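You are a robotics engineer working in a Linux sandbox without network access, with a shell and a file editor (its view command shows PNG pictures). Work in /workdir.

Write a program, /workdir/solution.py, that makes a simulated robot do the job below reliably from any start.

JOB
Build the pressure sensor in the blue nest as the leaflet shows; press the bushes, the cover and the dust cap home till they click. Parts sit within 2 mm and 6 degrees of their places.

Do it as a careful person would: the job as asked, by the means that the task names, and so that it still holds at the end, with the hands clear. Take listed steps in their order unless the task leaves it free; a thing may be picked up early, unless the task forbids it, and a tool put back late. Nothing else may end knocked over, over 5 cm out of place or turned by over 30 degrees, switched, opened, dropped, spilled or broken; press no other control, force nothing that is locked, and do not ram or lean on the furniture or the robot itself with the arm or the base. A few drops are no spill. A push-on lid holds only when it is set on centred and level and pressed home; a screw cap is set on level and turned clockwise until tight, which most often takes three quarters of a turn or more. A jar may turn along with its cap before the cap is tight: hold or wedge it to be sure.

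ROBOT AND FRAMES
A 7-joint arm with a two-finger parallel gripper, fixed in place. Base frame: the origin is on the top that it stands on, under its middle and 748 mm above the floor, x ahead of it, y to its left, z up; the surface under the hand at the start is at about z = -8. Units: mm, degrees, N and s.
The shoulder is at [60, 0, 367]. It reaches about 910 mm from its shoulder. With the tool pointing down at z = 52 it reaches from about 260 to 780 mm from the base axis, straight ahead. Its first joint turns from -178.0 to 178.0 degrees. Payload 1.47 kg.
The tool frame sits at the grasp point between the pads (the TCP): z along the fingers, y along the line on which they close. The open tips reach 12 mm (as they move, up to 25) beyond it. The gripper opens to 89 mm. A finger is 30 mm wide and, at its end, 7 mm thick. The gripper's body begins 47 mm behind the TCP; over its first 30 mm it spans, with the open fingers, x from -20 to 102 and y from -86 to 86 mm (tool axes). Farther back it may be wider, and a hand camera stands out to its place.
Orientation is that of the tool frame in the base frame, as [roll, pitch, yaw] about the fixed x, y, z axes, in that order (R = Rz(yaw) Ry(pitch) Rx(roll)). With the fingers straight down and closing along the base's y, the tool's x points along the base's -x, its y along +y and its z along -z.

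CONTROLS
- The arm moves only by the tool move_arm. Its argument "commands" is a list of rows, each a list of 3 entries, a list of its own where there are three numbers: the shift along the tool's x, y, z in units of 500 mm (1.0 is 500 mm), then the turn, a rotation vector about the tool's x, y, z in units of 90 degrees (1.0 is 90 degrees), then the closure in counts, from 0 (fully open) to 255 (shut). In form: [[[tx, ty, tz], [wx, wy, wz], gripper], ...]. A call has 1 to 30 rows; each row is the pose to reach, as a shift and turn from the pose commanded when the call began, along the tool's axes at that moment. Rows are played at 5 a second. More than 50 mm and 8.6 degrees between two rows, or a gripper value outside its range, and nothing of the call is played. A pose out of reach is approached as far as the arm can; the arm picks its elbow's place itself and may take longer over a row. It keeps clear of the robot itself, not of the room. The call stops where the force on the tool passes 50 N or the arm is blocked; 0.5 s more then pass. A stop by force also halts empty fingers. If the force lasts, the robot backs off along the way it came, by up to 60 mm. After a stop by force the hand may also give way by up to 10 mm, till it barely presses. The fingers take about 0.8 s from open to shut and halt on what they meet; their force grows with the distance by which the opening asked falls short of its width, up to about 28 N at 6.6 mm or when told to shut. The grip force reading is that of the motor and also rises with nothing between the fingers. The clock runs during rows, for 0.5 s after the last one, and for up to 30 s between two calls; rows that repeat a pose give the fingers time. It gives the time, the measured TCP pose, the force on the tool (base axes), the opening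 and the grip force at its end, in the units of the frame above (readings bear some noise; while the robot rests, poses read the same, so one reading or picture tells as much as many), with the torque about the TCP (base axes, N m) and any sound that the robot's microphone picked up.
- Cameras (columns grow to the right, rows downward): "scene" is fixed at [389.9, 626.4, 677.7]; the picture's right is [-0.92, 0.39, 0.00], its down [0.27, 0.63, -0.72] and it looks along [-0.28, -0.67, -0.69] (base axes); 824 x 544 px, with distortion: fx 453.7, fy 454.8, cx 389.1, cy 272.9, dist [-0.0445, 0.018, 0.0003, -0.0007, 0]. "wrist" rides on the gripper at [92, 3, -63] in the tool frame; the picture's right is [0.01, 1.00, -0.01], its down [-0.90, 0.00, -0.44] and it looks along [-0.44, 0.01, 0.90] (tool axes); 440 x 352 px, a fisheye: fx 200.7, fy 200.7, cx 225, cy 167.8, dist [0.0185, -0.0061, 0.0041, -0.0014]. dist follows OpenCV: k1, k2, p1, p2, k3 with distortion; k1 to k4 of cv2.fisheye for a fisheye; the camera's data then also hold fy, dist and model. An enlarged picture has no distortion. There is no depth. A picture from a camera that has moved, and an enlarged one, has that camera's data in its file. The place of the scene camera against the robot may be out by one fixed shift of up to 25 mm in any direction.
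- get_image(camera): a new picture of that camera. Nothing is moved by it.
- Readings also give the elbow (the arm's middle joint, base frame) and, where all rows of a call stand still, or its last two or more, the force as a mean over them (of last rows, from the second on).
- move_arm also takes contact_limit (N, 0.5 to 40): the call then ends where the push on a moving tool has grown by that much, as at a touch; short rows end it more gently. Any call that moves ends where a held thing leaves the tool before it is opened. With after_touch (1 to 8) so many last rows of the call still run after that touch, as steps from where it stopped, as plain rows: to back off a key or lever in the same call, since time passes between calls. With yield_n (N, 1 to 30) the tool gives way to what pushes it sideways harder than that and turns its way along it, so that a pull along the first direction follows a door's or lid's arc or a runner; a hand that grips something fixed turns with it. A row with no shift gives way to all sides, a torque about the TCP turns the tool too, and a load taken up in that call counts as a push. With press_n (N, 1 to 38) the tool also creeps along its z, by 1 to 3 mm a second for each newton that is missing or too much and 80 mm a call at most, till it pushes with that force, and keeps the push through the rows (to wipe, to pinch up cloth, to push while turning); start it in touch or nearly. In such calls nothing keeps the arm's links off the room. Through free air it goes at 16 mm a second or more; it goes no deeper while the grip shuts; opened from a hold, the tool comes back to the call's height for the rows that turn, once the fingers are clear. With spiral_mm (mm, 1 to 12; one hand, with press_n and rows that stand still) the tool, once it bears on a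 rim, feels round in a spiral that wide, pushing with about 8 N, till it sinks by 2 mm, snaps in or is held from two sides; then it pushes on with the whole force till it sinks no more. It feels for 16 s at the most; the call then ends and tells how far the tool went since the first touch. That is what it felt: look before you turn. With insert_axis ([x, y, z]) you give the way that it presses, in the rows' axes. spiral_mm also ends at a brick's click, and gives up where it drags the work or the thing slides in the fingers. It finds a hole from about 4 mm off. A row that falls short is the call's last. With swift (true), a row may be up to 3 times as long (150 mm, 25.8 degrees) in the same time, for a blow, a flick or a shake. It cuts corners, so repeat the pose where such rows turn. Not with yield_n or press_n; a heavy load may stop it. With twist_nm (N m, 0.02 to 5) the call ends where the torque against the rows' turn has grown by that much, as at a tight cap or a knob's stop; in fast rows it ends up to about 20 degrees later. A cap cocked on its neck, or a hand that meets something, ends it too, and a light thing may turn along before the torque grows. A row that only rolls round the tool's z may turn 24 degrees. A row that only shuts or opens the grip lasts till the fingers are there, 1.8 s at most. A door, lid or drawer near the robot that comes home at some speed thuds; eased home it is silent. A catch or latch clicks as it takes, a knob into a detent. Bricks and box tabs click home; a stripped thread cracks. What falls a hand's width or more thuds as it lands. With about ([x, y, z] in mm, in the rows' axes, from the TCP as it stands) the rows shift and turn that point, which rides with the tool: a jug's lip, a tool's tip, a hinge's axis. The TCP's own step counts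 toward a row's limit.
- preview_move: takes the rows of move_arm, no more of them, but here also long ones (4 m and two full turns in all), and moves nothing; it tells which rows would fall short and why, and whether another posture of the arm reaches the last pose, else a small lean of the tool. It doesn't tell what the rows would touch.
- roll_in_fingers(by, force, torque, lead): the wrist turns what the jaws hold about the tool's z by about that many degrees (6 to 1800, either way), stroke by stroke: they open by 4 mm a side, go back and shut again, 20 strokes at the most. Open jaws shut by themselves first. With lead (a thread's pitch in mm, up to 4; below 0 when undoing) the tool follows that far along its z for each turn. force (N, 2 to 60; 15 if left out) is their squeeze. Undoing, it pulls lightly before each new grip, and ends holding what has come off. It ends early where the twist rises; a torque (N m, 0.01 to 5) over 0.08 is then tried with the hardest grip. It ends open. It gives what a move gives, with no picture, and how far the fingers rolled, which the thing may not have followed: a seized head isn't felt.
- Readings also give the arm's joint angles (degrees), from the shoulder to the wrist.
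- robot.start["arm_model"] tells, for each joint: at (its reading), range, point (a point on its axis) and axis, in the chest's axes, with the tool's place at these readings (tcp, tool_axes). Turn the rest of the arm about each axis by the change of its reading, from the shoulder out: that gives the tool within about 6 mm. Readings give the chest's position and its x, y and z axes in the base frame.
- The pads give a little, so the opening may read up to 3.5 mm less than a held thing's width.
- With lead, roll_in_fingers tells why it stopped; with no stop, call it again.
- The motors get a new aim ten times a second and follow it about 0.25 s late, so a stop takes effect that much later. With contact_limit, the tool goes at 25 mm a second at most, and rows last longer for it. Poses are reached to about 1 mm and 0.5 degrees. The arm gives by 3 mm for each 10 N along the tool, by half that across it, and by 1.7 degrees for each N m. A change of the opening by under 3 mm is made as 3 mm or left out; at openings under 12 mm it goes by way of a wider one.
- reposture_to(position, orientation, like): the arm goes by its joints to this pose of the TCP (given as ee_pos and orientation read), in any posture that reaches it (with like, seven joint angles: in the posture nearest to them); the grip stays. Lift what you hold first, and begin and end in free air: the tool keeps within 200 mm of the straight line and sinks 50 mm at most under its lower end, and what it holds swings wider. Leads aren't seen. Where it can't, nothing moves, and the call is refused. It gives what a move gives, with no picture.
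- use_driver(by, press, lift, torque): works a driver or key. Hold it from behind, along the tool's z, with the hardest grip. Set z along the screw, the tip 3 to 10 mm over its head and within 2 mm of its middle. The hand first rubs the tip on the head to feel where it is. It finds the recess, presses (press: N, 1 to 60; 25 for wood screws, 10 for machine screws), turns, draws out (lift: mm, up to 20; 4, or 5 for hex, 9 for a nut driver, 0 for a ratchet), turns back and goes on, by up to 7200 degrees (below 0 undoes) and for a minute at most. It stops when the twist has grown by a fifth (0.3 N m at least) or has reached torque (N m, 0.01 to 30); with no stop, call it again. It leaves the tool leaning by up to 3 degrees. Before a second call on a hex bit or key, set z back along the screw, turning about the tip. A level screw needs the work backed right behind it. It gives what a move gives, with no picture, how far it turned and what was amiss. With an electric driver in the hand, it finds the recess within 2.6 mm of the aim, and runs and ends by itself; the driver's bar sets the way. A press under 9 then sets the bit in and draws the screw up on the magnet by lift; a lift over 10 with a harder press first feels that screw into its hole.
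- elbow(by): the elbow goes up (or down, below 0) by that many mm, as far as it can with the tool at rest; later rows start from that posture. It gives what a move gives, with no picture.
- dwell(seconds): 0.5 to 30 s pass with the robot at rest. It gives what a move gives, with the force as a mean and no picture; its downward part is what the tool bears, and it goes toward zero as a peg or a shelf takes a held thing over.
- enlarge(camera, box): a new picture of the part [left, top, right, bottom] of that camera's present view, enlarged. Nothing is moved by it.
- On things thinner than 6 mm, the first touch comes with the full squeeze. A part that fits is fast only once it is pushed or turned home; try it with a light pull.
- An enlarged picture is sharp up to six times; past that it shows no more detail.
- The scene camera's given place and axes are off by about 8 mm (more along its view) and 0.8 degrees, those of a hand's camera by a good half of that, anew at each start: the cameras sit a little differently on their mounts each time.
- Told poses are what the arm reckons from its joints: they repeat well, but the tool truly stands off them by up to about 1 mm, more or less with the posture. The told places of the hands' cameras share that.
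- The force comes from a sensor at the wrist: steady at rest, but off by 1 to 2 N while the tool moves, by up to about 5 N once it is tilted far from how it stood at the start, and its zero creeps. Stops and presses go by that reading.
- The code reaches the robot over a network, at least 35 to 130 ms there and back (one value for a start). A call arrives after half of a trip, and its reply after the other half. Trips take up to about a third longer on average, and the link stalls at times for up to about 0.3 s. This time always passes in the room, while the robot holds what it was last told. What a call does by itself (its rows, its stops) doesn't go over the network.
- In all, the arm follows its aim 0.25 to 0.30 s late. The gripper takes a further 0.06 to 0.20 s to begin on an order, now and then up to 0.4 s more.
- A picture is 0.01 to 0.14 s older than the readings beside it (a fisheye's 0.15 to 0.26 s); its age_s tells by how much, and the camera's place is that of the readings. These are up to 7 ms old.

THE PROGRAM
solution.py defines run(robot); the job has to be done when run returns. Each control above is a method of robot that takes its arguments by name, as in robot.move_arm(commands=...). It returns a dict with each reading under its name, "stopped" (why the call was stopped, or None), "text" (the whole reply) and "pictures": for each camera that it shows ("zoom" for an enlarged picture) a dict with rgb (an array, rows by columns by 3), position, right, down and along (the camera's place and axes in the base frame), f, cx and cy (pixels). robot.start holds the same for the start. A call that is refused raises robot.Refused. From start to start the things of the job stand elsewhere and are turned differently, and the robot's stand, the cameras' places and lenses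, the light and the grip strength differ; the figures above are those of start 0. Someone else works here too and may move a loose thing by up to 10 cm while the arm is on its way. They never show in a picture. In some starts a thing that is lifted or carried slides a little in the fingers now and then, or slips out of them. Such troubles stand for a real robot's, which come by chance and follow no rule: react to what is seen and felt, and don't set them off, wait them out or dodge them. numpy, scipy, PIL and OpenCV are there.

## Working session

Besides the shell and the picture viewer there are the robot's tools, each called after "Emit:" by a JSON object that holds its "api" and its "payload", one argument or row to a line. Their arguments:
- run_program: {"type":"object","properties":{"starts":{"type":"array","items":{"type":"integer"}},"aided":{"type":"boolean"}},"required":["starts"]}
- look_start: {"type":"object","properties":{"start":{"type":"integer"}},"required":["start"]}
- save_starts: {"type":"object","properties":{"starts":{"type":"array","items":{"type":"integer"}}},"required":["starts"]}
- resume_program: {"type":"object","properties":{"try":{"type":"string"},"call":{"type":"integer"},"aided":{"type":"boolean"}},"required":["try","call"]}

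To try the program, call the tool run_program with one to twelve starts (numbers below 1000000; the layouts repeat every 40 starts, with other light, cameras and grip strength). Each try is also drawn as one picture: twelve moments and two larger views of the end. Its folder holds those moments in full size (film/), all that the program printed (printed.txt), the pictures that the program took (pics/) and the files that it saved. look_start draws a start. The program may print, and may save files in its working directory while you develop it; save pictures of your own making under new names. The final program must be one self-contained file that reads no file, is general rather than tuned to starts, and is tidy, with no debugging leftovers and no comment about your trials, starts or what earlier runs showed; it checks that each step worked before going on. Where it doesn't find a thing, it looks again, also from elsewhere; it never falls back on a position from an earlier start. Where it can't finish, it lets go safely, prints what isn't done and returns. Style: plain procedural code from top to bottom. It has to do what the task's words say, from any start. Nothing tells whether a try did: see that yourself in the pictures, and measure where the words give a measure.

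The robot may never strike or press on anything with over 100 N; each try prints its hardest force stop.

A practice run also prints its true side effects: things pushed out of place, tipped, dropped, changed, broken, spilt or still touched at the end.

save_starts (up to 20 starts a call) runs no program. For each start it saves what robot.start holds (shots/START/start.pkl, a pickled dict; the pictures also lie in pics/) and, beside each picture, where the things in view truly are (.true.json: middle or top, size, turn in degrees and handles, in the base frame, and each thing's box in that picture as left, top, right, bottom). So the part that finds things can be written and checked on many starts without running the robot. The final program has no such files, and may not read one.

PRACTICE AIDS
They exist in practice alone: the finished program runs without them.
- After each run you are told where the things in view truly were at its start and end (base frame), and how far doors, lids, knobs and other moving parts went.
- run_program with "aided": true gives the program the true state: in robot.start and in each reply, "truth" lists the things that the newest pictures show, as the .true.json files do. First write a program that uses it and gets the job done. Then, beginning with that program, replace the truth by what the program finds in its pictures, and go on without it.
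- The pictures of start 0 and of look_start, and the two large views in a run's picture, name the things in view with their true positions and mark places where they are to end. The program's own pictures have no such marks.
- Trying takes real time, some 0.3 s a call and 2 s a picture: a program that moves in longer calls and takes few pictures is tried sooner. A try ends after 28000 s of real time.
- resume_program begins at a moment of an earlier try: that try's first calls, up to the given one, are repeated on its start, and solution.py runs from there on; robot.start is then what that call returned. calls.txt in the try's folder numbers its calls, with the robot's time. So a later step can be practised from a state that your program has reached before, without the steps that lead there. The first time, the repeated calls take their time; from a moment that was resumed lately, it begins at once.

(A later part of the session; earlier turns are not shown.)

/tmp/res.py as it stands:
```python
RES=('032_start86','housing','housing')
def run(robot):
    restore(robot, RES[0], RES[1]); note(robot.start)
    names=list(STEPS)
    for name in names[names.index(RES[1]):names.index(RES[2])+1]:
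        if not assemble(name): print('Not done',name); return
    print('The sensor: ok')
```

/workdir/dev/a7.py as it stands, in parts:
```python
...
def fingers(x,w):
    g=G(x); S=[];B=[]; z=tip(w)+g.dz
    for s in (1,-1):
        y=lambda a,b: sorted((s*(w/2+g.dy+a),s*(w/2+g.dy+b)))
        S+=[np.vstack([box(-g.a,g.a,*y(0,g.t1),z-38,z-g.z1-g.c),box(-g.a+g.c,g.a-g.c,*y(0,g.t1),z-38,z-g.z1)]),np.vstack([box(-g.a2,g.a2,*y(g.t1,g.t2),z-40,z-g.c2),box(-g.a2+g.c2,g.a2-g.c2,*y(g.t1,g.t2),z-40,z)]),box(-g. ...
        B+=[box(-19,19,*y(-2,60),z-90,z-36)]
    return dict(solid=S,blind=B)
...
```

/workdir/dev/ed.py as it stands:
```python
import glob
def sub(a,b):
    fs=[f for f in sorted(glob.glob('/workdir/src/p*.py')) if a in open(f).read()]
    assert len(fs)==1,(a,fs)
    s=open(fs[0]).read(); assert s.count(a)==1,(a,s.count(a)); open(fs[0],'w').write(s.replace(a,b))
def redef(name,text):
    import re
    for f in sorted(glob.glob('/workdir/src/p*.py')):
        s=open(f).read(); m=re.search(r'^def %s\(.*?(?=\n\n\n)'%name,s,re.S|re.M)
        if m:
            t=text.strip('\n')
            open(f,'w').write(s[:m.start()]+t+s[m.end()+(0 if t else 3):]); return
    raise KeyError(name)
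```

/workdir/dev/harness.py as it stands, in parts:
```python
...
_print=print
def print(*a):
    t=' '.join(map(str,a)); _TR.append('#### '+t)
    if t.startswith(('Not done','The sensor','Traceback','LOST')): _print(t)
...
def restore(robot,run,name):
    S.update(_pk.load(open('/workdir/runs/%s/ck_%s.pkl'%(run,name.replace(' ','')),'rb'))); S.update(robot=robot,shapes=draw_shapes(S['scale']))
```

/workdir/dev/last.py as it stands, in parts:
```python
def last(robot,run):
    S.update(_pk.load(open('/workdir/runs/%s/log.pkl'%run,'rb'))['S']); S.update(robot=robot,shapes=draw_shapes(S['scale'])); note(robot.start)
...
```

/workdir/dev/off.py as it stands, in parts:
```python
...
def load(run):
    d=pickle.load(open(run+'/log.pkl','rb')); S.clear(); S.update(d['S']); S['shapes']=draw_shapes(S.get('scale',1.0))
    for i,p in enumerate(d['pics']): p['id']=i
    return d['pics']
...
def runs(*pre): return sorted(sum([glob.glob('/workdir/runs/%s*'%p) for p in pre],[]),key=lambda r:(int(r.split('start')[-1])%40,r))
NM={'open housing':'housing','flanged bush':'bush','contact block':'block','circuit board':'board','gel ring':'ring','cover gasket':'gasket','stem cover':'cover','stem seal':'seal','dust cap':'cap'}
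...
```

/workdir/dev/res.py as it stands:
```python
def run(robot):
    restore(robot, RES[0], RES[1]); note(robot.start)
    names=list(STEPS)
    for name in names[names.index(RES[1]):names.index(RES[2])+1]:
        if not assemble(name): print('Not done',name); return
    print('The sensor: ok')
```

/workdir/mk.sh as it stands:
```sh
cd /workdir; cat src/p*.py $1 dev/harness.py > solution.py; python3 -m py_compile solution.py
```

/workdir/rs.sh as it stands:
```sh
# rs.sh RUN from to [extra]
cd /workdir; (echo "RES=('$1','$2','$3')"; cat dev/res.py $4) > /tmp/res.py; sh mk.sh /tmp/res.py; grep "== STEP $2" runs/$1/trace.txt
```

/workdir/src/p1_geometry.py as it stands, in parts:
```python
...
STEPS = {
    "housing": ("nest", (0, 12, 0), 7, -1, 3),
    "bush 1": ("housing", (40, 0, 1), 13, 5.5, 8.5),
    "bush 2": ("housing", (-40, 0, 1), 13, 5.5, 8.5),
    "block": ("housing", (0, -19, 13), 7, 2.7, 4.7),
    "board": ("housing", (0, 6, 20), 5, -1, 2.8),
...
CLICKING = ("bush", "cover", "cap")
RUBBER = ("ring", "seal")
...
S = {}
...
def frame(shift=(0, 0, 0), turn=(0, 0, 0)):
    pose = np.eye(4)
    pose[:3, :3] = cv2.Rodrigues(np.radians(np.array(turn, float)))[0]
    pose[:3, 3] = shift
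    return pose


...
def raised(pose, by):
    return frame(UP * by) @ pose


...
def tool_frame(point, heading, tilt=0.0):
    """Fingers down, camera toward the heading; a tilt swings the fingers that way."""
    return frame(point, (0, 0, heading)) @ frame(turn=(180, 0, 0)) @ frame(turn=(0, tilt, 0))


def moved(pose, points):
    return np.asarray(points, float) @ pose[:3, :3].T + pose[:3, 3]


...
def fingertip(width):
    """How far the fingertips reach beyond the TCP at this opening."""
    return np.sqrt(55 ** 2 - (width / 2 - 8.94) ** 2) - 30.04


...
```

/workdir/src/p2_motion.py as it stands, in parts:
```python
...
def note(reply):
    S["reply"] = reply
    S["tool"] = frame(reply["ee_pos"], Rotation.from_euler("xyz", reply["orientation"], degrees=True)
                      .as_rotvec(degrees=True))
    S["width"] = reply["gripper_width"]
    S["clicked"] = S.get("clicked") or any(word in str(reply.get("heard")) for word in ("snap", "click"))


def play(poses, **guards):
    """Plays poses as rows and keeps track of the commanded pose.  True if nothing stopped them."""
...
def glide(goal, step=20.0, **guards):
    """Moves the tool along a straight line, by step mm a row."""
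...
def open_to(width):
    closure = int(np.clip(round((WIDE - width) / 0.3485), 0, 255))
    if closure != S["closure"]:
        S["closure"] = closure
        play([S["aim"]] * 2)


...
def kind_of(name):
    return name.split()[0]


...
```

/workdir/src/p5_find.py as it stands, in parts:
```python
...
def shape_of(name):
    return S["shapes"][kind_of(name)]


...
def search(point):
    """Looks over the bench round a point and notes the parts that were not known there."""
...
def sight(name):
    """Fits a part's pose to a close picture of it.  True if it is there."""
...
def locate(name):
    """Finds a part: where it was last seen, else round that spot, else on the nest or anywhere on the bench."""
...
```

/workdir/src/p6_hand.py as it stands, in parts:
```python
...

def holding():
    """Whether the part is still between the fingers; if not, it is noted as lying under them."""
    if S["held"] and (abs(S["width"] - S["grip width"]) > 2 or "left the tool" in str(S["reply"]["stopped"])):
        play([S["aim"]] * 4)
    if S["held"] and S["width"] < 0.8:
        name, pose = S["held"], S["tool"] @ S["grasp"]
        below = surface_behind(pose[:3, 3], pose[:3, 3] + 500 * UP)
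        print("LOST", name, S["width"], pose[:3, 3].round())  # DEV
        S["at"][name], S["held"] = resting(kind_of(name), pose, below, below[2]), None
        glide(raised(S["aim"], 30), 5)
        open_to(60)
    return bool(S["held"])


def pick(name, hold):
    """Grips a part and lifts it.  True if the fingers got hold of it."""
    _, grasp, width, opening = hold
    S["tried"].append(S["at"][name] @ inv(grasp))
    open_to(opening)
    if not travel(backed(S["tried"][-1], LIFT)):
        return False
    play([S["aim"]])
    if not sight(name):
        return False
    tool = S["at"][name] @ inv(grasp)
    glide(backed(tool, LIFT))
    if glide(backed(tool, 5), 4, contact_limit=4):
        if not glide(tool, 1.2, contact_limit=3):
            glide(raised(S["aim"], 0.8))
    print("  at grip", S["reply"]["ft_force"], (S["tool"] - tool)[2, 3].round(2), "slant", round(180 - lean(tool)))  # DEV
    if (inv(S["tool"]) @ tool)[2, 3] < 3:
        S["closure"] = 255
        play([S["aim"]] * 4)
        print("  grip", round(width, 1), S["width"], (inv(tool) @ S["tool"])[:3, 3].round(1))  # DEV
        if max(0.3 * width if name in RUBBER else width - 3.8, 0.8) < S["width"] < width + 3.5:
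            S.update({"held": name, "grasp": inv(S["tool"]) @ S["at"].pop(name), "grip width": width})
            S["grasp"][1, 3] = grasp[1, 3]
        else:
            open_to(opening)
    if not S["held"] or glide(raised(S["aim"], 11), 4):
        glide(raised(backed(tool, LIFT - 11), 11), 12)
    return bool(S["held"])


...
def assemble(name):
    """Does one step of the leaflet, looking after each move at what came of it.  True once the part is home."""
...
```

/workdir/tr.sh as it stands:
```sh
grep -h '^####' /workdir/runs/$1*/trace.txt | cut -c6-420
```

```bash
cd /workdir && sh tr.sh 038 | grep -v "^   rec" | grep -v "^  press" | head -60; sh rs.sh 032_start86 housing housing
```

```text
== STEP seal call 1
  see [0] 0.98 lean 0.0 err [-0.3  0.1 -0.8] tilt 0
seal misfit [319.4 -56.2   0. ] t 581.1
  see [1] 0.94 lean 0.0 err [-0.3 -0.  -0.8] tilt 0
  at grip [-0.1, -0.6, 0.6] 2.06 slant 0
  grip 24.4 11.6 [-0.1  0.  -2.6]
   ! 17 [222.5, 501.8, 129.5] the held thing left the tool; the commanded pose is now the measured one None
LOST seal 0.0 [222. 502. 103.]
  see [2] 0.53 lean 0.5 err [15.2 94.5 51.2] tilt 180
  see [3] 0.18 lean 0.5 err [15.2 94.5 51.2] tilt 180
  see [11] 1.0 lean 0.0 err [-0.2 -0.1 -1.3] tilt 180
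  see [12] 1.0 lean 0.0 err [-0.2 -0.4 -0.8] tilt 180
seal misfit [104.4 -56.2   0. ] t 644.6
  see [13] 1.0 lean 0.0 err [-0.2 -0.1 -0.8] tilt 180
  at grip [0.2, -0.5, 0.4] 1.96 slant 0
  grip 24.4 11.2 [-0.2 -0.5 -2.7]
   ! 62 [207.2, 406.8, 72.8] stopped in row 5: the held thing left the tool; the commanded pose is now the measured one None
LOST seal 0.0 [207. 407.  46.]
  see [14] 1.0 lean 0.0 err [ 0.1 -0.3 -0.8] tilt 180
seal misfit [105.3 -56.2   0. ] t 674.7
  see [15] 1.0 lean 0.0 err [ 0.4 -0.5 -0.7] tilt 180
  at grip [-0.4, -0.3, 0.4] 1.86 slant 0
  grip 24.4 11.6 [-0.1  0.2 -2.3]
  held 16 [ 0.38  0.06  0.04 -0.1   0.35 -3.13] 0.75
  held 17 [ 0.07  0.1  -0.05 -0.08  0.04 -2.74] 0.76
  seat 18 [-0.05 -0.05  0.34] -0.26 0.71
  down (0, 0) [ -0.47   0.12 -24.  ] [ 0.1  0.3 -0. ] [-0.1, -0.6, 0.7]
  see [19] 0.97 lean 2.0 err [ 0.3 -0.9 -0.8] tilt 178
  seat 20 [0.29 0.05 0.08] -0.18 0.77
seal misfit [ 0.9 21.9  2. ] t 715.5
  ease 2.29 [ 0.6 -0.2] [0.1, -0.6, 0.6] 0.0
  seat 21 [-0.06  0.05  0.34] -0.07 0.64
  ease 2.16 [0.6 0.7] [-0.3, -0.5, 0.5] 16.8
  see [22] 0.98 lean 1.4 err [-0.  -0.7 -1.2] tilt 179
  seat 23 [ 0.36 -0.19  0.11] -0.21 0.85
seal misfit [ 0.4 -0.5  1.4] t 770.0
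#### == STEP housing call 52
```

```bash
cd /workdir && cat > dev/f1.py <<'E'
def run(robot):
    restore(robot,'032_start100','seal'); note(robot.start); S['closure']=152
    S['aim']=S['tool'].copy()
    P=moved(S['tool'],(0,0,22)); S['at']['seal']=frame((P[0],P[1],S['table']))
    glide(raised(S['aim'],40))
    for rep,up,w in itertools.product(range(3),(0.8,0),(20,17,14,0)):
        open_to(32)
        if not sight('seal') and not locate('seal'): _print('gone'); return
        tool=tool_frame(np.r_[S['at']['seal'][:2,3],S['table']-1+fingertip(24)],40+7*rep)
        glide(raised(tool,30)); glide(raised(tool,5),6); glide(raised(tool,-1),1.2,contact_limit=3); z=S['tool'][2,3]
        if up: glide(raised(S['aim'],up))
        z1=S['tool'][2,3]
        open_to(w); a=(z,z1,S['tool'][2,3],S['width'],S['reply']['gripper_force'],S['reply']['ft_force'][2],(S['reply']['stopped'] or '')[40:70])
        glide(raised(S['aim'],9),4); out=[]
        for i in range(4):
            play([frame((s,0,0))@S['aim'] for s in (10,20,10,0,0,0,0)]); out.append(S['reply']['gripper_force'] if S['width']>1 else 0)
        _print(w,up,*a,'|',S['width'],out,'HELD' if out[-1]>0.35 else '')
        glide(raised(tool,4),6); open_to(32); glide(raised(tool,45))
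E
sh mk.sh dev/f1.py
```

```text
(no output)
```

Emit:
{"api": "resume_program", "payload": {
  "try": "032_start100",
  "call": 406
}}

```text
start 100: the program ran to its end; ended at 1102 s after 339 calls; force stops 1, the hardest at 53 N; side effects: none; picture: runs/039_start100/film.png
truly, at the start (base frame, mm): open housing middle [166.0, 763.0, 10.0], turned -94.0 degrees; contact block middle [116.0, 303.0, 15.0], turned 15.0 degrees; circuit board middle [217.0, 340.0, 13.0], turned -79.0 degrees; gel ring middle [168.0, 201.0, 17.0], turned -67.0 degrees; cover gasket middle [267.0, 162.0, 15.0], turned 114.0 degrees; stem seal middle [188.0, 154.0, 15.0], turned -67.0 degrees; stem cover middle [336.0, 565.0, 21.0], turned -75.0 degrees; flanged bush middle [125.0, 622.0, 6.0], turned -50.0 degrees; flanged bush middle [444.0, 323.0, 6.0], turned 111.0 degrees; dust cap middle [60.0, 232.0, 6.0], turned -98.0 degrees
truly, at the end (base frame, mm): open housing middle [200.0, 510.0, 22.0], turned -86.0 degrees; cover gasket middle [214.0, 512.0, 28.0], turned 94.0 degrees; stem seal middle [354.0, 220.0, 0.0], turned -171.0 degrees; stem cover middle [213.0, 511.0, 54.0], turned -86.0 degrees; flanged bush middle [210.0, 552.0, 20.0], turned -46.0 degrees; flanged bush middle [216.0, 471.0, 20.0], turned 162.0 degrees; dust cap middle [60.0, 232.0, 6.0], turned -98.0 degrees; kitting board middle [208.0, 220.0, 7.0], turned -67.0 degrees; leaflet middle [536.0, 587.0, 130.0], turned -72.0 degrees
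20 0.8 22.4 23.3 23.6 20.4 0.9 1.4  | 20.4 [0.2, 1.2, 1.0, 0.6] HELD
17 0.8 22.2 23.0 23.5 17.6 0.8 1.7  | 17.6 [1.3, 1.8, 1.1, 1.4] HELD
14 0.8 22.3 23.4 24.1 14.8 2.5 2.6  | 14.8 [3.1, 2.4, 3.5, 3.0] HELD
0 0.8 22.3 23.3 23.9 10.8 27.7 2.3  | 10.8 [27.5, 27.9, 28.0, 27.9] HELD
20 0 22.4 22.4 22.9 20.4 0.8 1.2  | 19.6 [0.2, 0.1, 0.1, 0.1] 
17 0 22.2 22.2 22.7 18.1 1.5 1.8  | 17.2 [0.0, 0.1, 0.1, 0.1] 
14 0 22.3 22.3 23.0 14.8 3.0 3.0  | 14.8 [3.1, 3.4, 3.3, 3.7] HELD
0 0 22.2 22.2 23.2 11.2 28.2 3.7  | 11.2 [28.1, 27.9, 27.5, 27.7] HELD
20 0.8 22.3 23.4 23.5 20.4 1.1 0.9  | 20.9 [0.7, 0.6, 0.8, 0.7] HELD
17 0.8 22.3 23.2 23.7 17.2 1.4 2.0  | 17.2 [1.8, 1.6, 1.5, 1.7] HELD
14 0.8 22.3 23.4 23.9 14.0 4.8 3.8  | 14.0 [4.6, 5.1, 4.5, 4.4] HELD
0 0.8 22.4 23.4 24.1 10.8 28.0 4.4  | 10.8 [28.0, 28.4, 27.9, 27.8] HELD
20 0 22.2 22.2 22.7 20.9 1.2 1.7  | 20.0 [0.0, 0.0, 0.1, 0.0] 
17 0 22.2 22.2 22.7 17.6 1.4 1.9  | 17.2 [0.0, 0.0, 0.0, 0.0] 
14 0 22.1 22.1 23.2 14.0 4.1 3.5  | 14.0 [4.6, 4.3, 4.5, 4.8] HELD
0 0 22.2 22.2 23.6 11.2 28.5 2.9  | 11.2 [28.2, 27.9, 28.4, 28.6] HELD
20 0.8 22.2 23.4 23.5 20.9 1.0 1.3  | 20.4 [0.1, 0.1, 0.0, 0.0] 
17 0.8 22.2 22.3 23.4 15.5 2.3 2.7  | 16.0 [2.6, 2.7, 2.9, 2.0] HELD
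14 0.8 22.5 23.2 24.0 14.8 2.4 2.8  | 14.8 [3.2, 3.1, 2.7, 3.1] HELD
0 0.8 22.4 23.5 24.0 10.8 28.0 2.9  | 0.0 [28.2, 27.8, 27.6, 0] 
20 0 22.3 22.3 22.6 20.4 1.3 2.1  | 20.0 [0.0, 0.0, 0.0, 0.1] 
17 0 22.4 22.4 22.9 17.6 0.7 2.6  | 17.2 [0.1, 0.1, 0.0, 0.1] 
14 0 22.2 22.2 22.6 14.0 4.7 3.1  | 14.0 [5.2, 4.5, 4.2, 4.4] HELD
0 0 22.3 22.3 23.5 11.2 28.3 3.9  | 11.2 [27.5, 27.9, 28.5, 27.9] HELD
real 424 cpu 19
```

```bash
cd /workdir && cat > /tmp/e.py <<'E'
exec(open('/workdir/dev/ed.py').read())
sub('''        S["closure"] = 255
        play([S["aim"]] * 4)
        print("  grip"''','''        # Squashed flat, a rubber ring would creep out of the fingers.
        open_to(0.58 * width if name in RUBBER else 0)
        play([S["aim"]])
        print("  grip"''')
sub('''        if max(0.3 * width if name in RUBBER else width - 3.8, 0.8) < S["width"] < width + 3.5:''','''        if gripping() and (name in RUBBER or S["width"] > width - 3.8) and S["width"] < width + 3.5:''')
sub('''    if S["held"] and S["width"] < 0.8:''','''    if S["held"] and not gripping():''')
sub('''def holding():''','''def gripping():
    return S["width"] > 0.8 and S["reply"]["gripper_force"] > 0.8


def holding():''')
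E
python3 /tmp/e.py; cat > /tmp/x.py <<'E'
def run(robot):
    restore(robot,'032_start86','housing'); note(robot.start); S['closure']=255
    S['aim']=S['tool'].copy(); S.update(held='housing',grasp=inv(tool_frame((0,0,42),0,15))); S['grip width']=59; del S['at']['housing']
    holding(); S['done']=[]
    global recognise
    _r=recognise
    def recognise(*a):
        S['tried']=S['tried'] or [np.eye(4)]
        return _r(*a)
    _print(assemble('housing'))
E
sh mk.sh /tmp/x.py
```

```text
(no output)
```

Emit:
{"api": "resume_program", "payload": {
  "try": "032_start86",
  "call": 69,
  "aided": true
}}

```text
start 86: the program ran to its end; ended at 158 s after 44 calls; force stops 0; side effects: none; picture: runs/040_start86/film.png
truly, at the start (base frame, mm): open housing middle [182.0, 114.0, 4.0], turned 14.0 degrees; contact block middle [658.0, 106.0, 0.0], turned 107.0 degrees; circuit board middle [567.0, 77.0, -2.0], turned 91.0 degrees; gel ring middle [606.0, 301.0, 10.0], turned -19.0 degrees; cover gasket middle [712.0, 348.0, 8.0], turned 167.0 degrees; stem seal middle [655.0, 283.0, 8.0], turned 173.0 degrees; stem cover middle [85.0, 349.0, 15.0], turned -137.0 degrees; flanged bush middle [202.0, 270.0, -1.0], turned 69.0 degrees; flanged bush middle [768.0, 221.0, -1.0], turned 131.0 degrees; dust cap middle [568.0, 325.0, 7.0], turned 13.0 degrees
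truly, at the end (base frame, mm): open housing middle [357.0, 232.0, 16.0], turned 4.0 degrees; contact block middle [658.0, 106.0, 0.0], turned 107.0 degrees; circuit board middle [567.0, 77.0, -2.0], turned 91.0 degrees; gel ring middle [606.0, 301.0, 10.0], turned -19.0 degrees; cover gasket middle [712.0, 348.0, 8.0], turned 167.0 degrees; stem seal middle [655.0, 283.0, 8.0], turned 173.0 degrees; stem cover middle [85.0, 349.0, 15.0], turned -137.0 degrees; flanged bush middle [202.0, 270.0, -1.0], turned 69.0 degrees; flanged bush middle [768.0, 221.0, -1.0], turned 131.0 degrees; dust cap middle [568.0, 325.0, 7.0], turned 13.0 degrees; kitting board middle [618.0, 343.0, 0.0], turned -19.0 degrees; leaflet middle [319.0, 607.0, 123.0], turned 3.0 degrees
LOST housing 0.0 [292. 220.  70.]
True
real 78 cpu 26
```

```bash
cd /workdir && sh tr.sh 040 | head -60
```

```text
LOST housing 0.0 [292. 220.  70.]
== STEP housing call 3
  see [0] 0.14 lean 30.4 err [36.9 33.6 26.9] tilt 12
  see [1] 0.17 lean 30.4 err [36.9 33.6 26.9] tilt 12
   rec 3 block [(0, 0.25, -28), (97, 0.44, 47), (15, 0.3, -7), (35, 0.23, -21), (66, 0.54, 53)]
   rec 3 bush [(0, 0.91, 191), (75, 0.37, 11), (179, 0.3, -2)]
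   rec 3 ring [(0, 0.3, -18), (94, 0.4, 18), (20, 0.39, 21), (27, 0.42, 44), (59, 0.39, 26)]
  see [3] 0.91 lean 0.1 err [0.1 0.3 1.5] tilt 0
   rec 4 housing [(0, 0.08, -122), (19, 0.08, -124), (38, 0.17, -55), (59, 0.33, 11)]
   rec 4 cover [(0, 0.11, -44), (12, 0.12, -40), (43, 0.15, -31), (62, 0.33, 6)]
   rec 5 housing [(1, 0.49, 149), (12, 0.77, 347), (36, 0.33, 25), (60, 0.25, -35)]
   rec 5 cover [(0, 0.42, 30), (14, 0.44, 35), (36, 0.48, 43), (59, 0.46, 34)]
  see [5] 0.77 lean 12.2 err [0.3 0.  0. ] tilt 12
  see [6] 0.83 lean 12.4 err [ 0.4 -0.2 -0.1] tilt 12
housing misfit [109.3  -1.3  12.5] t 124.1
  see [7] 0.78 lean 12.3 err [-0.3 -0.2 -0.2] tilt 12
  at grip [-0.1, -0.1, 0.0] -0.27 slant 12
  grip 59.0 58.9 [0.  0.2 0.1]
  held 8 [ 0.63  0.65 -0.14 -0.11  0.21 -0.1 ] 0.76
  held 9 [ 0.11  0.05 -0.02 -0.23 -0.14 -0.09] 0.73
  seat 10 [-0.14  0.45  0.02] 0.03 0.91
  down (0, 0) [ 0.41 -0.09 -0.43] [ 0.1 -0.2 -0.2] [0.0, -0.4, 0.4]
  see [11] 0.81 lean 0.3 err [ 0.6 -0.8  0.4] tilt 0
  seat 12 [0.12 0.43 0.1 ] -0.06 0.88
housing misfit [0.4 0.  0.3] t 157.8
```

```bash
cd /workdir && (python3 dev/d4.py 0 20 > /tmp/o1 & python3 dev/d4.py 20 40 > /tmp/o2; wait; cat /tmp/o1 /tmp/o2 | grep '|'); sh mk.sh
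```

```text
0  | bush 2 tilted 10
2  | board tilted 20
3  | bush 2 tilted 20
5  | bush 1 tilted 20 | cover (8s) tilted 10
6  | housing tilted 20 | bush 2 tilted 10
7  | cap (9s) fetch(40>40,lean 0)
8  | block tilted 20 | gasket tilted 20
11  | cover tilted 20
12  | bush 1 tilted 10 | cap tilted 20
13  | block tilted 20
14  | bush 2 tilted 20 | cap tilted 10
15  | cover tilted 20
16  | cap tilted 10
17  | bush 1 tilted 10 | bush 2 tilted 20 | block tilted 20
18  | board tilted 10
19  | housing tilted 10 | bush 1 tilted 10
20  | housing tilted 20 | ring tilted 20 | seal tilted 10 | cap fetch(30>30,lean 0)
21  | gasket tilted 20 | cover (9s) tilted 10
23  | cap tilted 10
25  | bush 2 tilted 20 | board tilted 10 | cap fetch(30>30,lean 0)
26  | bush 1 (9s) fetch(30>30,lean 0) | seal tilted 10
27  | bush 1 tilted 10
28  | cover (9s) tilted 10
29  | bush 1 tilted 20
31  | bush 2 tilted 10
32  | housing tilted 10 | gasket tilted 20 | seal tilted 10
33  | housing tilted 10
34  | cover tilted 20 | cap tilted 20
35  | board (10s) fetch(30>30,lean 0)
36  | gasket tilted 10 | cap (9s) fetch(30>30,lean 0)
37  | housing tilted 20 | cover tilted 20
```

Emit:
{"api": "run_program", "payload": {
  "starts": [91,92,93,94,95,96,97,98],
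  "aided": true
}}

```text
start 91: the program ran to its end; ended at 676 s after 512 calls; force stops 0; side effects: none; picture: runs/041_start91/film.png
truly, at the start (base frame, mm): open housing middle [659.0, 149.0, 10.0], turned 147.0 degrees; contact block middle [322.0, 136.0, 7.0], turned -119.0 degrees; circuit board middle [326.0, 48.0, 5.0], turned -22.0 degrees; gel ring middle [316.0, -69.0, 17.0], turned -147.0 degrees; cover gasket middle [291.0, -178.0, 15.0], turned 32.0 degrees; stem seal middle [272.0, -98.0, 15.0], turned -157.0 degrees; stem cover middle [715.0, 418.0, 21.0], turned -134.0 degrees; flanged bush middle [399.0, -76.0, 15.0], turned 164.0 degrees; flanged bush middle [576.0, 26.0, 6.0], turned -83.0 degrees; dust cap middle [477.0, -9.0, 6.0], turned -117.0 degrees; kitting board middle [342.0, -105.0, 7.0], turned -147.0 degrees; leaflet middle [794.0, 0.0, 130.0], turned -145.0 degrees
truly, at the end (base frame, mm): open housing middle [459.0, 152.0, 23.0], turned -136.0 degrees; cover gasket middle [469.0, 142.0, 29.0], turned 44.0 degrees; stem seal middle [469.0, 142.0, 57.0], turned -114.0 degrees; stem cover middle [469.0, 142.0, 55.0], turned -136.0 degrees; flanged bush middle [438.0, 113.0, 20.0], turned -138.0 degrees; flanged bush middle [499.0, 171.0, 20.0], turned -69.0 degrees; dust cap middle [469.0, 142.0, 74.0], turned -103.0 degrees; kitting board middle [342.0, -105.0, 7.0], turned -146.0 degrees; leaflet middle [794.0, 0.0, 130.0], turned -145.0 degrees
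The sensor is built.
real 828 cpu 81

start 92: the program ran to its end; ended at 714 s after 511 calls; force stops 0; side effects: none; picture: runs/041_start92/film.png
truly, at the start (base frame, mm): open housing middle [237.0, 386.0, 5.0], turned -156.0 degrees; contact block middle [406.0, 31.0, 2.0], turned 53.0 degrees; circuit board middle [477.0, 416.0, 0.0], turned -22.0 degrees; gel ring middle [597.0, 260.0, 11.0], turned -2.0 degrees; cover gasket middle [673.0, 330.0, 10.0], turned -18.0 degrees; stem seal middle [646.0, 258.0, 10.0], turned -164.0 degrees; stem cover middle [0.0, 388.0, 15.0], turned -168.0 degrees; flanged bush middle [172.0, 177.0, 1.0], turned 90.0 degrees; flanged bush middle [331.0, 104.0, 1.0], turned -169.0 degrees; dust cap middle [769.0, 315.0, 1.0], turned 88.0 degrees; leaflet middle [320.0, 583.0, 125.0], turned 7.0 degrees
truly, at the end (base frame, mm): open housing middle [302.0, 265.0, 17.0], turned 2.0 degrees; cover gasket middle [301.0, 278.0, 22.0], turned 2.0 degrees; stem seal middle [302.0, 278.0, 49.0], turned -148.0 degrees; stem cover middle [301.0, 278.0, 47.0], turned -178.0 degrees; flanged bush middle [262.0, 277.0, 14.0], turned 91.0 degrees; flanged bush middle [341.0, 279.0, 14.0], turned 174.0 degrees; dust cap middle [301.0, 278.0, 65.0], turned 120.0 degrees; leaflet middle [320.0, 583.0, 125.0], turned 7.0 degrees; kitting board middle [597.0, 301.0, 2.0], turned -2.0 degrees
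The sensor is built.
real 843 cpu 84

start 93: the program ran to its end; ended at 737 s after 529 calls; force stops 0; side effects: none; picture: runs/041_start93/film.png
truly, at the start (base frame, mm): open housing middle [186.0, 314.0, 6.0], turned -15.0 degrees; contact block middle [737.0, 344.0, 3.0], turned -75.0 degrees; circuit board middle [509.0, 62.0, 1.0], turned -74.0 degrees; gel ring middle [569.0, 160.0, 12.0], turned 1.0 degrees; cover gasket middle [638.0, 231.0, 11.0], turned 25.0 degrees; stem seal middle [616.0, 161.0, 11.0], turned 9.0 degrees; stem cover middle [54.0, 308.0, 16.0], turned 73.0 degrees; flanged bush middle [676.0, 172.0, 10.0], turned 70.0 degrees; flanged bush middle [600.0, 342.0, 2.0], turned 108.0 degrees; dust cap middle [712.0, 164.0, 2.0], turned 34.0 degrees; kitting board middle [566.0, 199.0, 3.0], turned 1.0 degrees
truly, at the end (base frame, mm): open housing middle [355.0, 237.0, 18.0], turned -6.0 degrees; cover gasket middle [356.0, 250.0, 23.0], turned -6.0 degrees; stem seal middle [356.0, 250.0, 48.0], turned 33.0 degrees; stem cover middle [356.0, 250.0, 47.0], turned -6.0 degrees; flanged bush middle [394.0, 246.0, 15.0], turned 49.0 degrees; flanged bush middle [318.0, 254.0, 15.0], turned 74.0 degrees; dust cap middle [356.0, 250.0, 64.0], turned 57.0 degrees; kitting board middle [566.0, 199.0, 3.0], turned 1.0 degrees; leaflet middle [435.0, 579.0, 127.0], turned -7.0 degrees
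LOST housing 0.0 [350. 255.  41.]
The sensor is built.
real 893 cpu 92

start 94: the program ran to its end; ended at 663 s after 471 calls; force stops 0; side effects: none; picture: runs/041_start94/film.png
truly, at the start (base frame, mm): open housing middle [197.0, 223.0, 11.0], turned 118.0 degrees; contact block middle [535.0, 138.0, 8.0], turned 33.0 degrees; circuit board middle [590.0, 415.0, 6.0], turned -178.0 degrees; gel ring middle [638.0, 241.0, 17.0], turned 9.0 degrees; cover gasket middle [696.0, 320.0, 16.0], turned 8.0 degrees; stem seal middle [685.0, 248.0, 16.0], turned 176.0 degrees; stem cover middle [86.0, 423.0, 21.0], turned -157.0 degrees; flanged bush middle [408.0, 127.0, 7.0], turned -144.0 degrees; flanged bush middle [794.0, 239.0, 7.0], turned -104.0 degrees; dust cap middle [689.0, 383.0, 7.0], turned 110.0 degrees; leaflet middle [324.0, 576.0, 132.0], turned -4.0 degrees
truly, at the end (base frame, mm): open housing middle [371.0, 239.0, 23.0], turned 0.0 degrees; cover gasket middle [371.0, 251.0, 28.0], turned 180.0 degrees; stem seal middle [372.0, 252.0, 53.0], turned -154.0 degrees; stem cover middle [371.0, 252.0, 52.0], turned 180.0 degrees; flanged bush middle [409.0, 251.0, 20.0], turned -161.0 degrees; flanged bush middle [333.0, 252.0, 20.0], turned 54.0 degrees; dust cap middle [371.0, 252.0, 69.0], turned 140.0 degrees; leaflet middle [324.0, 576.0, 132.0], turned -4.0 degrees; kitting board middle [631.0, 279.0, 8.0], turned 8.0 degrees
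The sensor is built.
real 818 cpu 77

start 95: the program ran to its end; ended at 707 s after 494 calls; force stops 0; side effects: none; picture: runs/041_start95/film.png
truly, at the start (base frame, mm): open housing middle [330.0, -149.0, 3.0], turned -84.0 degrees; contact block middle [127.0, -256.0, 0.0], turned -109.0 degrees; circuit board middle [433.0, -294.0, -2.0], turned 94.0 degrees; gel ring middle [218.0, -622.0, 9.0], turned -61.0 degrees; cover gasket middle [314.0, -651.0, 7.0], turned 125.0 degrees; stem seal middle [241.0, -663.0, 7.0], turned 116.0 degrees; stem cover middle [217.0, 43.0, 13.0], turned 8.0 degrees; flanged bush middle [163.0, -285.0, -1.0], turned 93.0 degrees; flanged bush middle [158.0, -412.0, -1.0], turned 152.0 degrees; dust cap middle [197.0, -515.0, 6.0], turned 160.0 degrees; leaflet middle [601.0, -293.0, 124.0], turned -95.0 degrees
truly, at the end (base frame, mm): open housing middle [265.0, -303.0, 14.0], turned -85.0 degrees; cover gasket middle [277.0, -302.0, 20.0], turned 95.0 degrees; stem seal middle [278.0, -302.0, 45.0], turned 139.0 degrees; stem cover middle [277.0, -302.0, 43.0], turned -85.0 degrees; flanged bush middle [274.0, -265.0, 12.0], turned 73.0 degrees; flanged bush middle [280.0, -339.0, 12.0], turned 145.0 degrees; dust cap middle [277.0, -302.0, 60.0], turned -179.0 degrees; leaflet middle [601.0, -293.0, 124.0], turned -95.0 degrees; kitting board middle [252.0, -601.0, 0.0], turned -61.0 degrees
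The sensor is built.
real 885 cpu 84

start 96: the program ran to its end; ended at 650 s after 480 calls; force stops 0; side effects: none; picture: runs/041_start96/film.png
truly, at the start (base frame, mm): open housing middle [314.0, 78.0, 5.0], turned 75.0 degrees; contact block middle [395.0, 339.0, 2.0], turned 175.0 degrees; circuit board middle [599.0, 112.0, 8.0], turned -78.0 degrees; gel ring middle [617.0, 70.0, 12.0], turned -13.0 degrees; cover gasket middle [712.0, 123.0, 10.0], turned 162.0 degrees; stem cover middle [245.0, 351.0, 16.0], turned 17.0 degrees; flanged bush middle [588.0, 266.0, 1.0], turned -19.0 degrees; flanged bush middle [400.0, 384.0, 1.0], turned 83.0 degrees; dust cap middle [728.0, 263.0, 1.0], turned 3.0 degrees; leaflet middle [316.0, 549.0, 125.0], turned -1.0 degrees
truly, at the end (base frame, mm): open housing middle [350.0, 224.0, 18.0], turned -6.0 degrees; cover gasket middle [352.0, 238.0, 23.0], turned 174.0 degrees; stem seal middle [352.0, 237.0, 51.0], turned -157.0 degrees; stem cover middle [352.0, 238.0, 49.0], turned -6.0 degrees; flanged bush middle [393.0, 233.0, 15.0], turned -55.0 degrees; flanged bush middle [311.0, 242.0, 15.0], turned 50.0 degrees; dust cap middle [352.0, 238.0, 68.0], turned 26.0 degrees; leaflet middle [316.0, 549.0, 125.0], turned -1.0 degrees; kitting board middle [626.0, 114.0, 2.0], turned -12.0 degrees
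The sensor is built.
real 774 cpu 89

start 97: the program ran to its end; ended at 637 s after 475 calls; force stops 0; side effects: none; picture: runs/041_start97/film.png
truly, at the start (base frame, mm): open housing middle [300.0, 301.0, 4.0], turned -143.0 degrees; contact block middle [836.0, 118.0, 0.0], turned 32.0 degrees; circuit board middle [618.0, 320.0, -2.0], turned 33.0 degrees; gel ring middle [634.0, 73.0, 10.0], turned -8.0 degrees; cover gasket middle [720.0, 129.0, 8.0], turned 171.0 degrees; stem seal middle [682.0, 67.0, 8.0], turned -174.0 degrees; stem cover middle [151.0, 255.0, 14.0], turned -128.0 degrees; flanged bush middle [744.0, 227.0, 0.0], turned -18.0 degrees; flanged bush middle [463.0, 331.0, 0.0], turned 71.0 degrees; dust cap middle [572.0, 252.0, -1.0], turned 39.0 degrees; kitting board middle [637.0, 114.0, 0.0], turned -8.0 degrees
truly, at the end (base frame, mm): open housing middle [439.0, 215.0, 15.0], turned -5.0 degrees; cover gasket middle [441.0, 228.0, 20.0], turned 175.0 degrees; stem seal middle [441.0, 227.0, 46.0], turned -163.0 degrees; stem cover middle [440.0, 227.0, 45.0], turned 175.0 degrees; flanged bush middle [479.0, 224.0, 12.0], turned -26.0 degrees; flanged bush middle [402.0, 231.0, 12.0], turned 18.0 degrees; dust cap middle [440.0, 227.0, 62.0], turned 36.0 degrees; kitting board middle [639.0, 116.0, 0.0], turned -7.0 degrees; leaflet middle [501.0, 548.0, 124.0], turned -12.0 degrees
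The sensor is built.
real 811 cpu 75

start 98: the program ran to its end; ended at 738 s after 522 calls; force stops 0; side effects: none; picture: runs/041_start98/film.png
truly, at the start (base frame, mm): open housing middle [87.0, 461.0, 11.0], turned 151.0 degrees; contact block middle [535.0, 6.0, 8.0], turned -56.0 degrees; circuit board middle [715.0, 353.0, 6.0], turned -68.0 degrees; gel ring middle [569.0, 198.0, 17.0], turned 3.0 degrees; cover gasket middle [641.0, 264.0, 15.0], turned -164.0 degrees; stem seal middle [616.0, 200.0, 15.0], turned 167.0 degrees; stem cover middle [125.0, 265.0, 21.0], turned -29.0 degrees; flanged bush middle [641.0, 22.0, 7.0], turned 158.0 degrees; flanged bush middle [611.0, 122.0, 7.0], turned 157.0 degrees; dust cap middle [569.0, 342.0, 7.0], turned -48.0 degrees; leaflet middle [457.0, 504.0, 132.0], turned -11.0 degrees; kitting board middle [565.0, 237.0, 7.0], turned 3.0 degrees
truly, at the end (base frame, mm): open housing middle [330.0, 235.0, 22.0], turned -5.0 degrees; cover gasket middle [331.0, 248.0, 27.0], turned 175.0 degrees; stem seal middle [331.0, 247.0, 53.0], turned -156.0 degrees; stem cover middle [331.0, 248.0, 51.0], turned -5.0 degrees; flanged bush middle [368.0, 244.0, 19.0], turned 152.0 degrees; flanged bush middle [294.0, 251.0, 19.0], turned -73.0 degrees; dust cap middle [331.0, 248.0, 68.0], turned 66.0 degrees; leaflet middle [457.0, 504.0, 132.0], turned -11.0 degrees; kitting board middle [565.0, 238.0, 7.0], turned 3.0 degrees
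LOST bush 2 0.0 [316. 254.  52.]
The sensor is built.
real 888 cpu 101
```

```bash
cd /workdir && cat > dev/sum.py <<'E'
# per-run anomalies
exec(open('/workdir/dev/off.py').read())
import re
for r in runs(*sys.argv[1:]):
    T=open(r+'/trace.txt').read(); out=[]
    parts=re.split(r'#### == STEP ',T)
    if 'REFUSED' in parts[0]: out.append('survey refused%d'%parts[0].count('REFUSED'))
    m=re.search(r'FOUND (\[.*\])',parts[0])
    if not m or m.group(1)!='[]': out.append('unfound '+(m.group(1) if m else '?'))
    m=re.findall(r'TRAY (\S+)',parts[0])
    if not m or float(m[-1])<.55: out.append('tray %s'%m)
    m=re.findall(r'TOUCH (\S+)',parts[0])
    if len(m)!=1 or abs(float(m[0]))>1.2: out.append('touch %s'%m)
    for s in parts[1:]:
        name=s.split(' call')[0]; o=[]
        mis=[np.array(x.split(),float) for x in re.findall(r'misfit \[(.*?)\]',s)]
        for key,lim in (('at grip',1),('  down',1),('spiral \\[',0),('LOST',0),('REFUSED',0),('passed its limit',0),('  ease',2 if name=='seal' else 1),('blocked',0),('short',0),('thud',0)):
            n=len(re.findall(r'^#### .*'+key,s,re.M))
            if n>lim: o.append(key.strip(' \\[')+str(n))
        if kind_of(name) in CLICKING and 'snap' not in s: o.append('NOCLICK')
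        if mis and (mis[-1][0]>1.0 or abs(mis[-1][1])>1.0 or mis[-1][2]>2.5): o.append('end%s'%mis[-1])
        F=[float(x) for x in re.findall(r'####   press .*, (\S+)\] ',s)]
        if F and max(F)>36: o.append('F%.0f'%max(F))
        lo=[float(x) for x in re.findall(r'####   (?:held|seat) .* (\S+)$',s,re.M)]
        if lo and min(lo)<.5: o.append('like%.2f'%min(lo))
        if o: out.append(name+':'+','.join(o))
    P=load(r); last={}
    for p in P:
        for t in p['truth'] or []:
            if t['name'] in NM: last[NM[t['name']]]=(t,[h for h in p['truth'] if h['name']=='open housing'])
    tr=''
    for n,(t,h) in last.items():
        if n in('block','board','ring','gasket','seal') and h:
            H=frame(h[0]['centre'],(0,0,h[0]['yaw']))@frame(-shape_of('housing')['middle'])
            seat={'ring':(0,6,21.6),'seal':(0,0,42.6)}.get(n,STEPS[n][1])
            e=moved(inv(H),t['centre'])-np.multiply(seat,S['scale'])-shape_of(n)['middle']
            if norm(e)>1.1 or t['tilt']%180>2 and t['tilt']<178: tr+=' %s%s/%s'%(n,e.round(1),t['tilt'])
    print(r[14:],'L%d'%(int(r.split('start')[1])%40),'OK' if 'is built' in T else 'FAIL',' | '.join(out),'TRUE'+tr if tr else '')
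E
python3 dev/sum.py 041
```

```text
041_start91 L11 OK survey refused3 | bush 2:spiral1 | gasket:at grip2 
041_start92 L12 OK bush 2:end[2.  0.9 0.7] | gasket:ease2,F41 | cap:at grip2 
041_start93 L13 OK housing:at grip2,LOST1 | gasket:at grip2,ease2 | cover:spiral1 
041_start94 L14 OK touch ['-1.35'] | housing:spiral1 | block:spiral1 TRUE seal[ 1.   0.7 -0.4]/0
041_start95 L15 OK gasket:ease2,end[ 0.2 -0.3  3.3] | cover:spiral1 TRUE ring[-0.5 -0.8  0.7]/0 seal[0.1 0.8 0.8]/0
041_start96 L16 OK touch ['-1.46'] TRUE gasket[ 0.5  0.7 -0.7]/0
041_start97 L17 OK touch ['-1.79'] | board:end[1.2 0.9 0.6] | ring:down2 | cover:spiral1 TRUE ring[ 0.5 -1.2  0.3]/0
041_start98 L18 OK bush 2:at grip3,LOST1 | cover:spiral1 | seal:like0.39 
```

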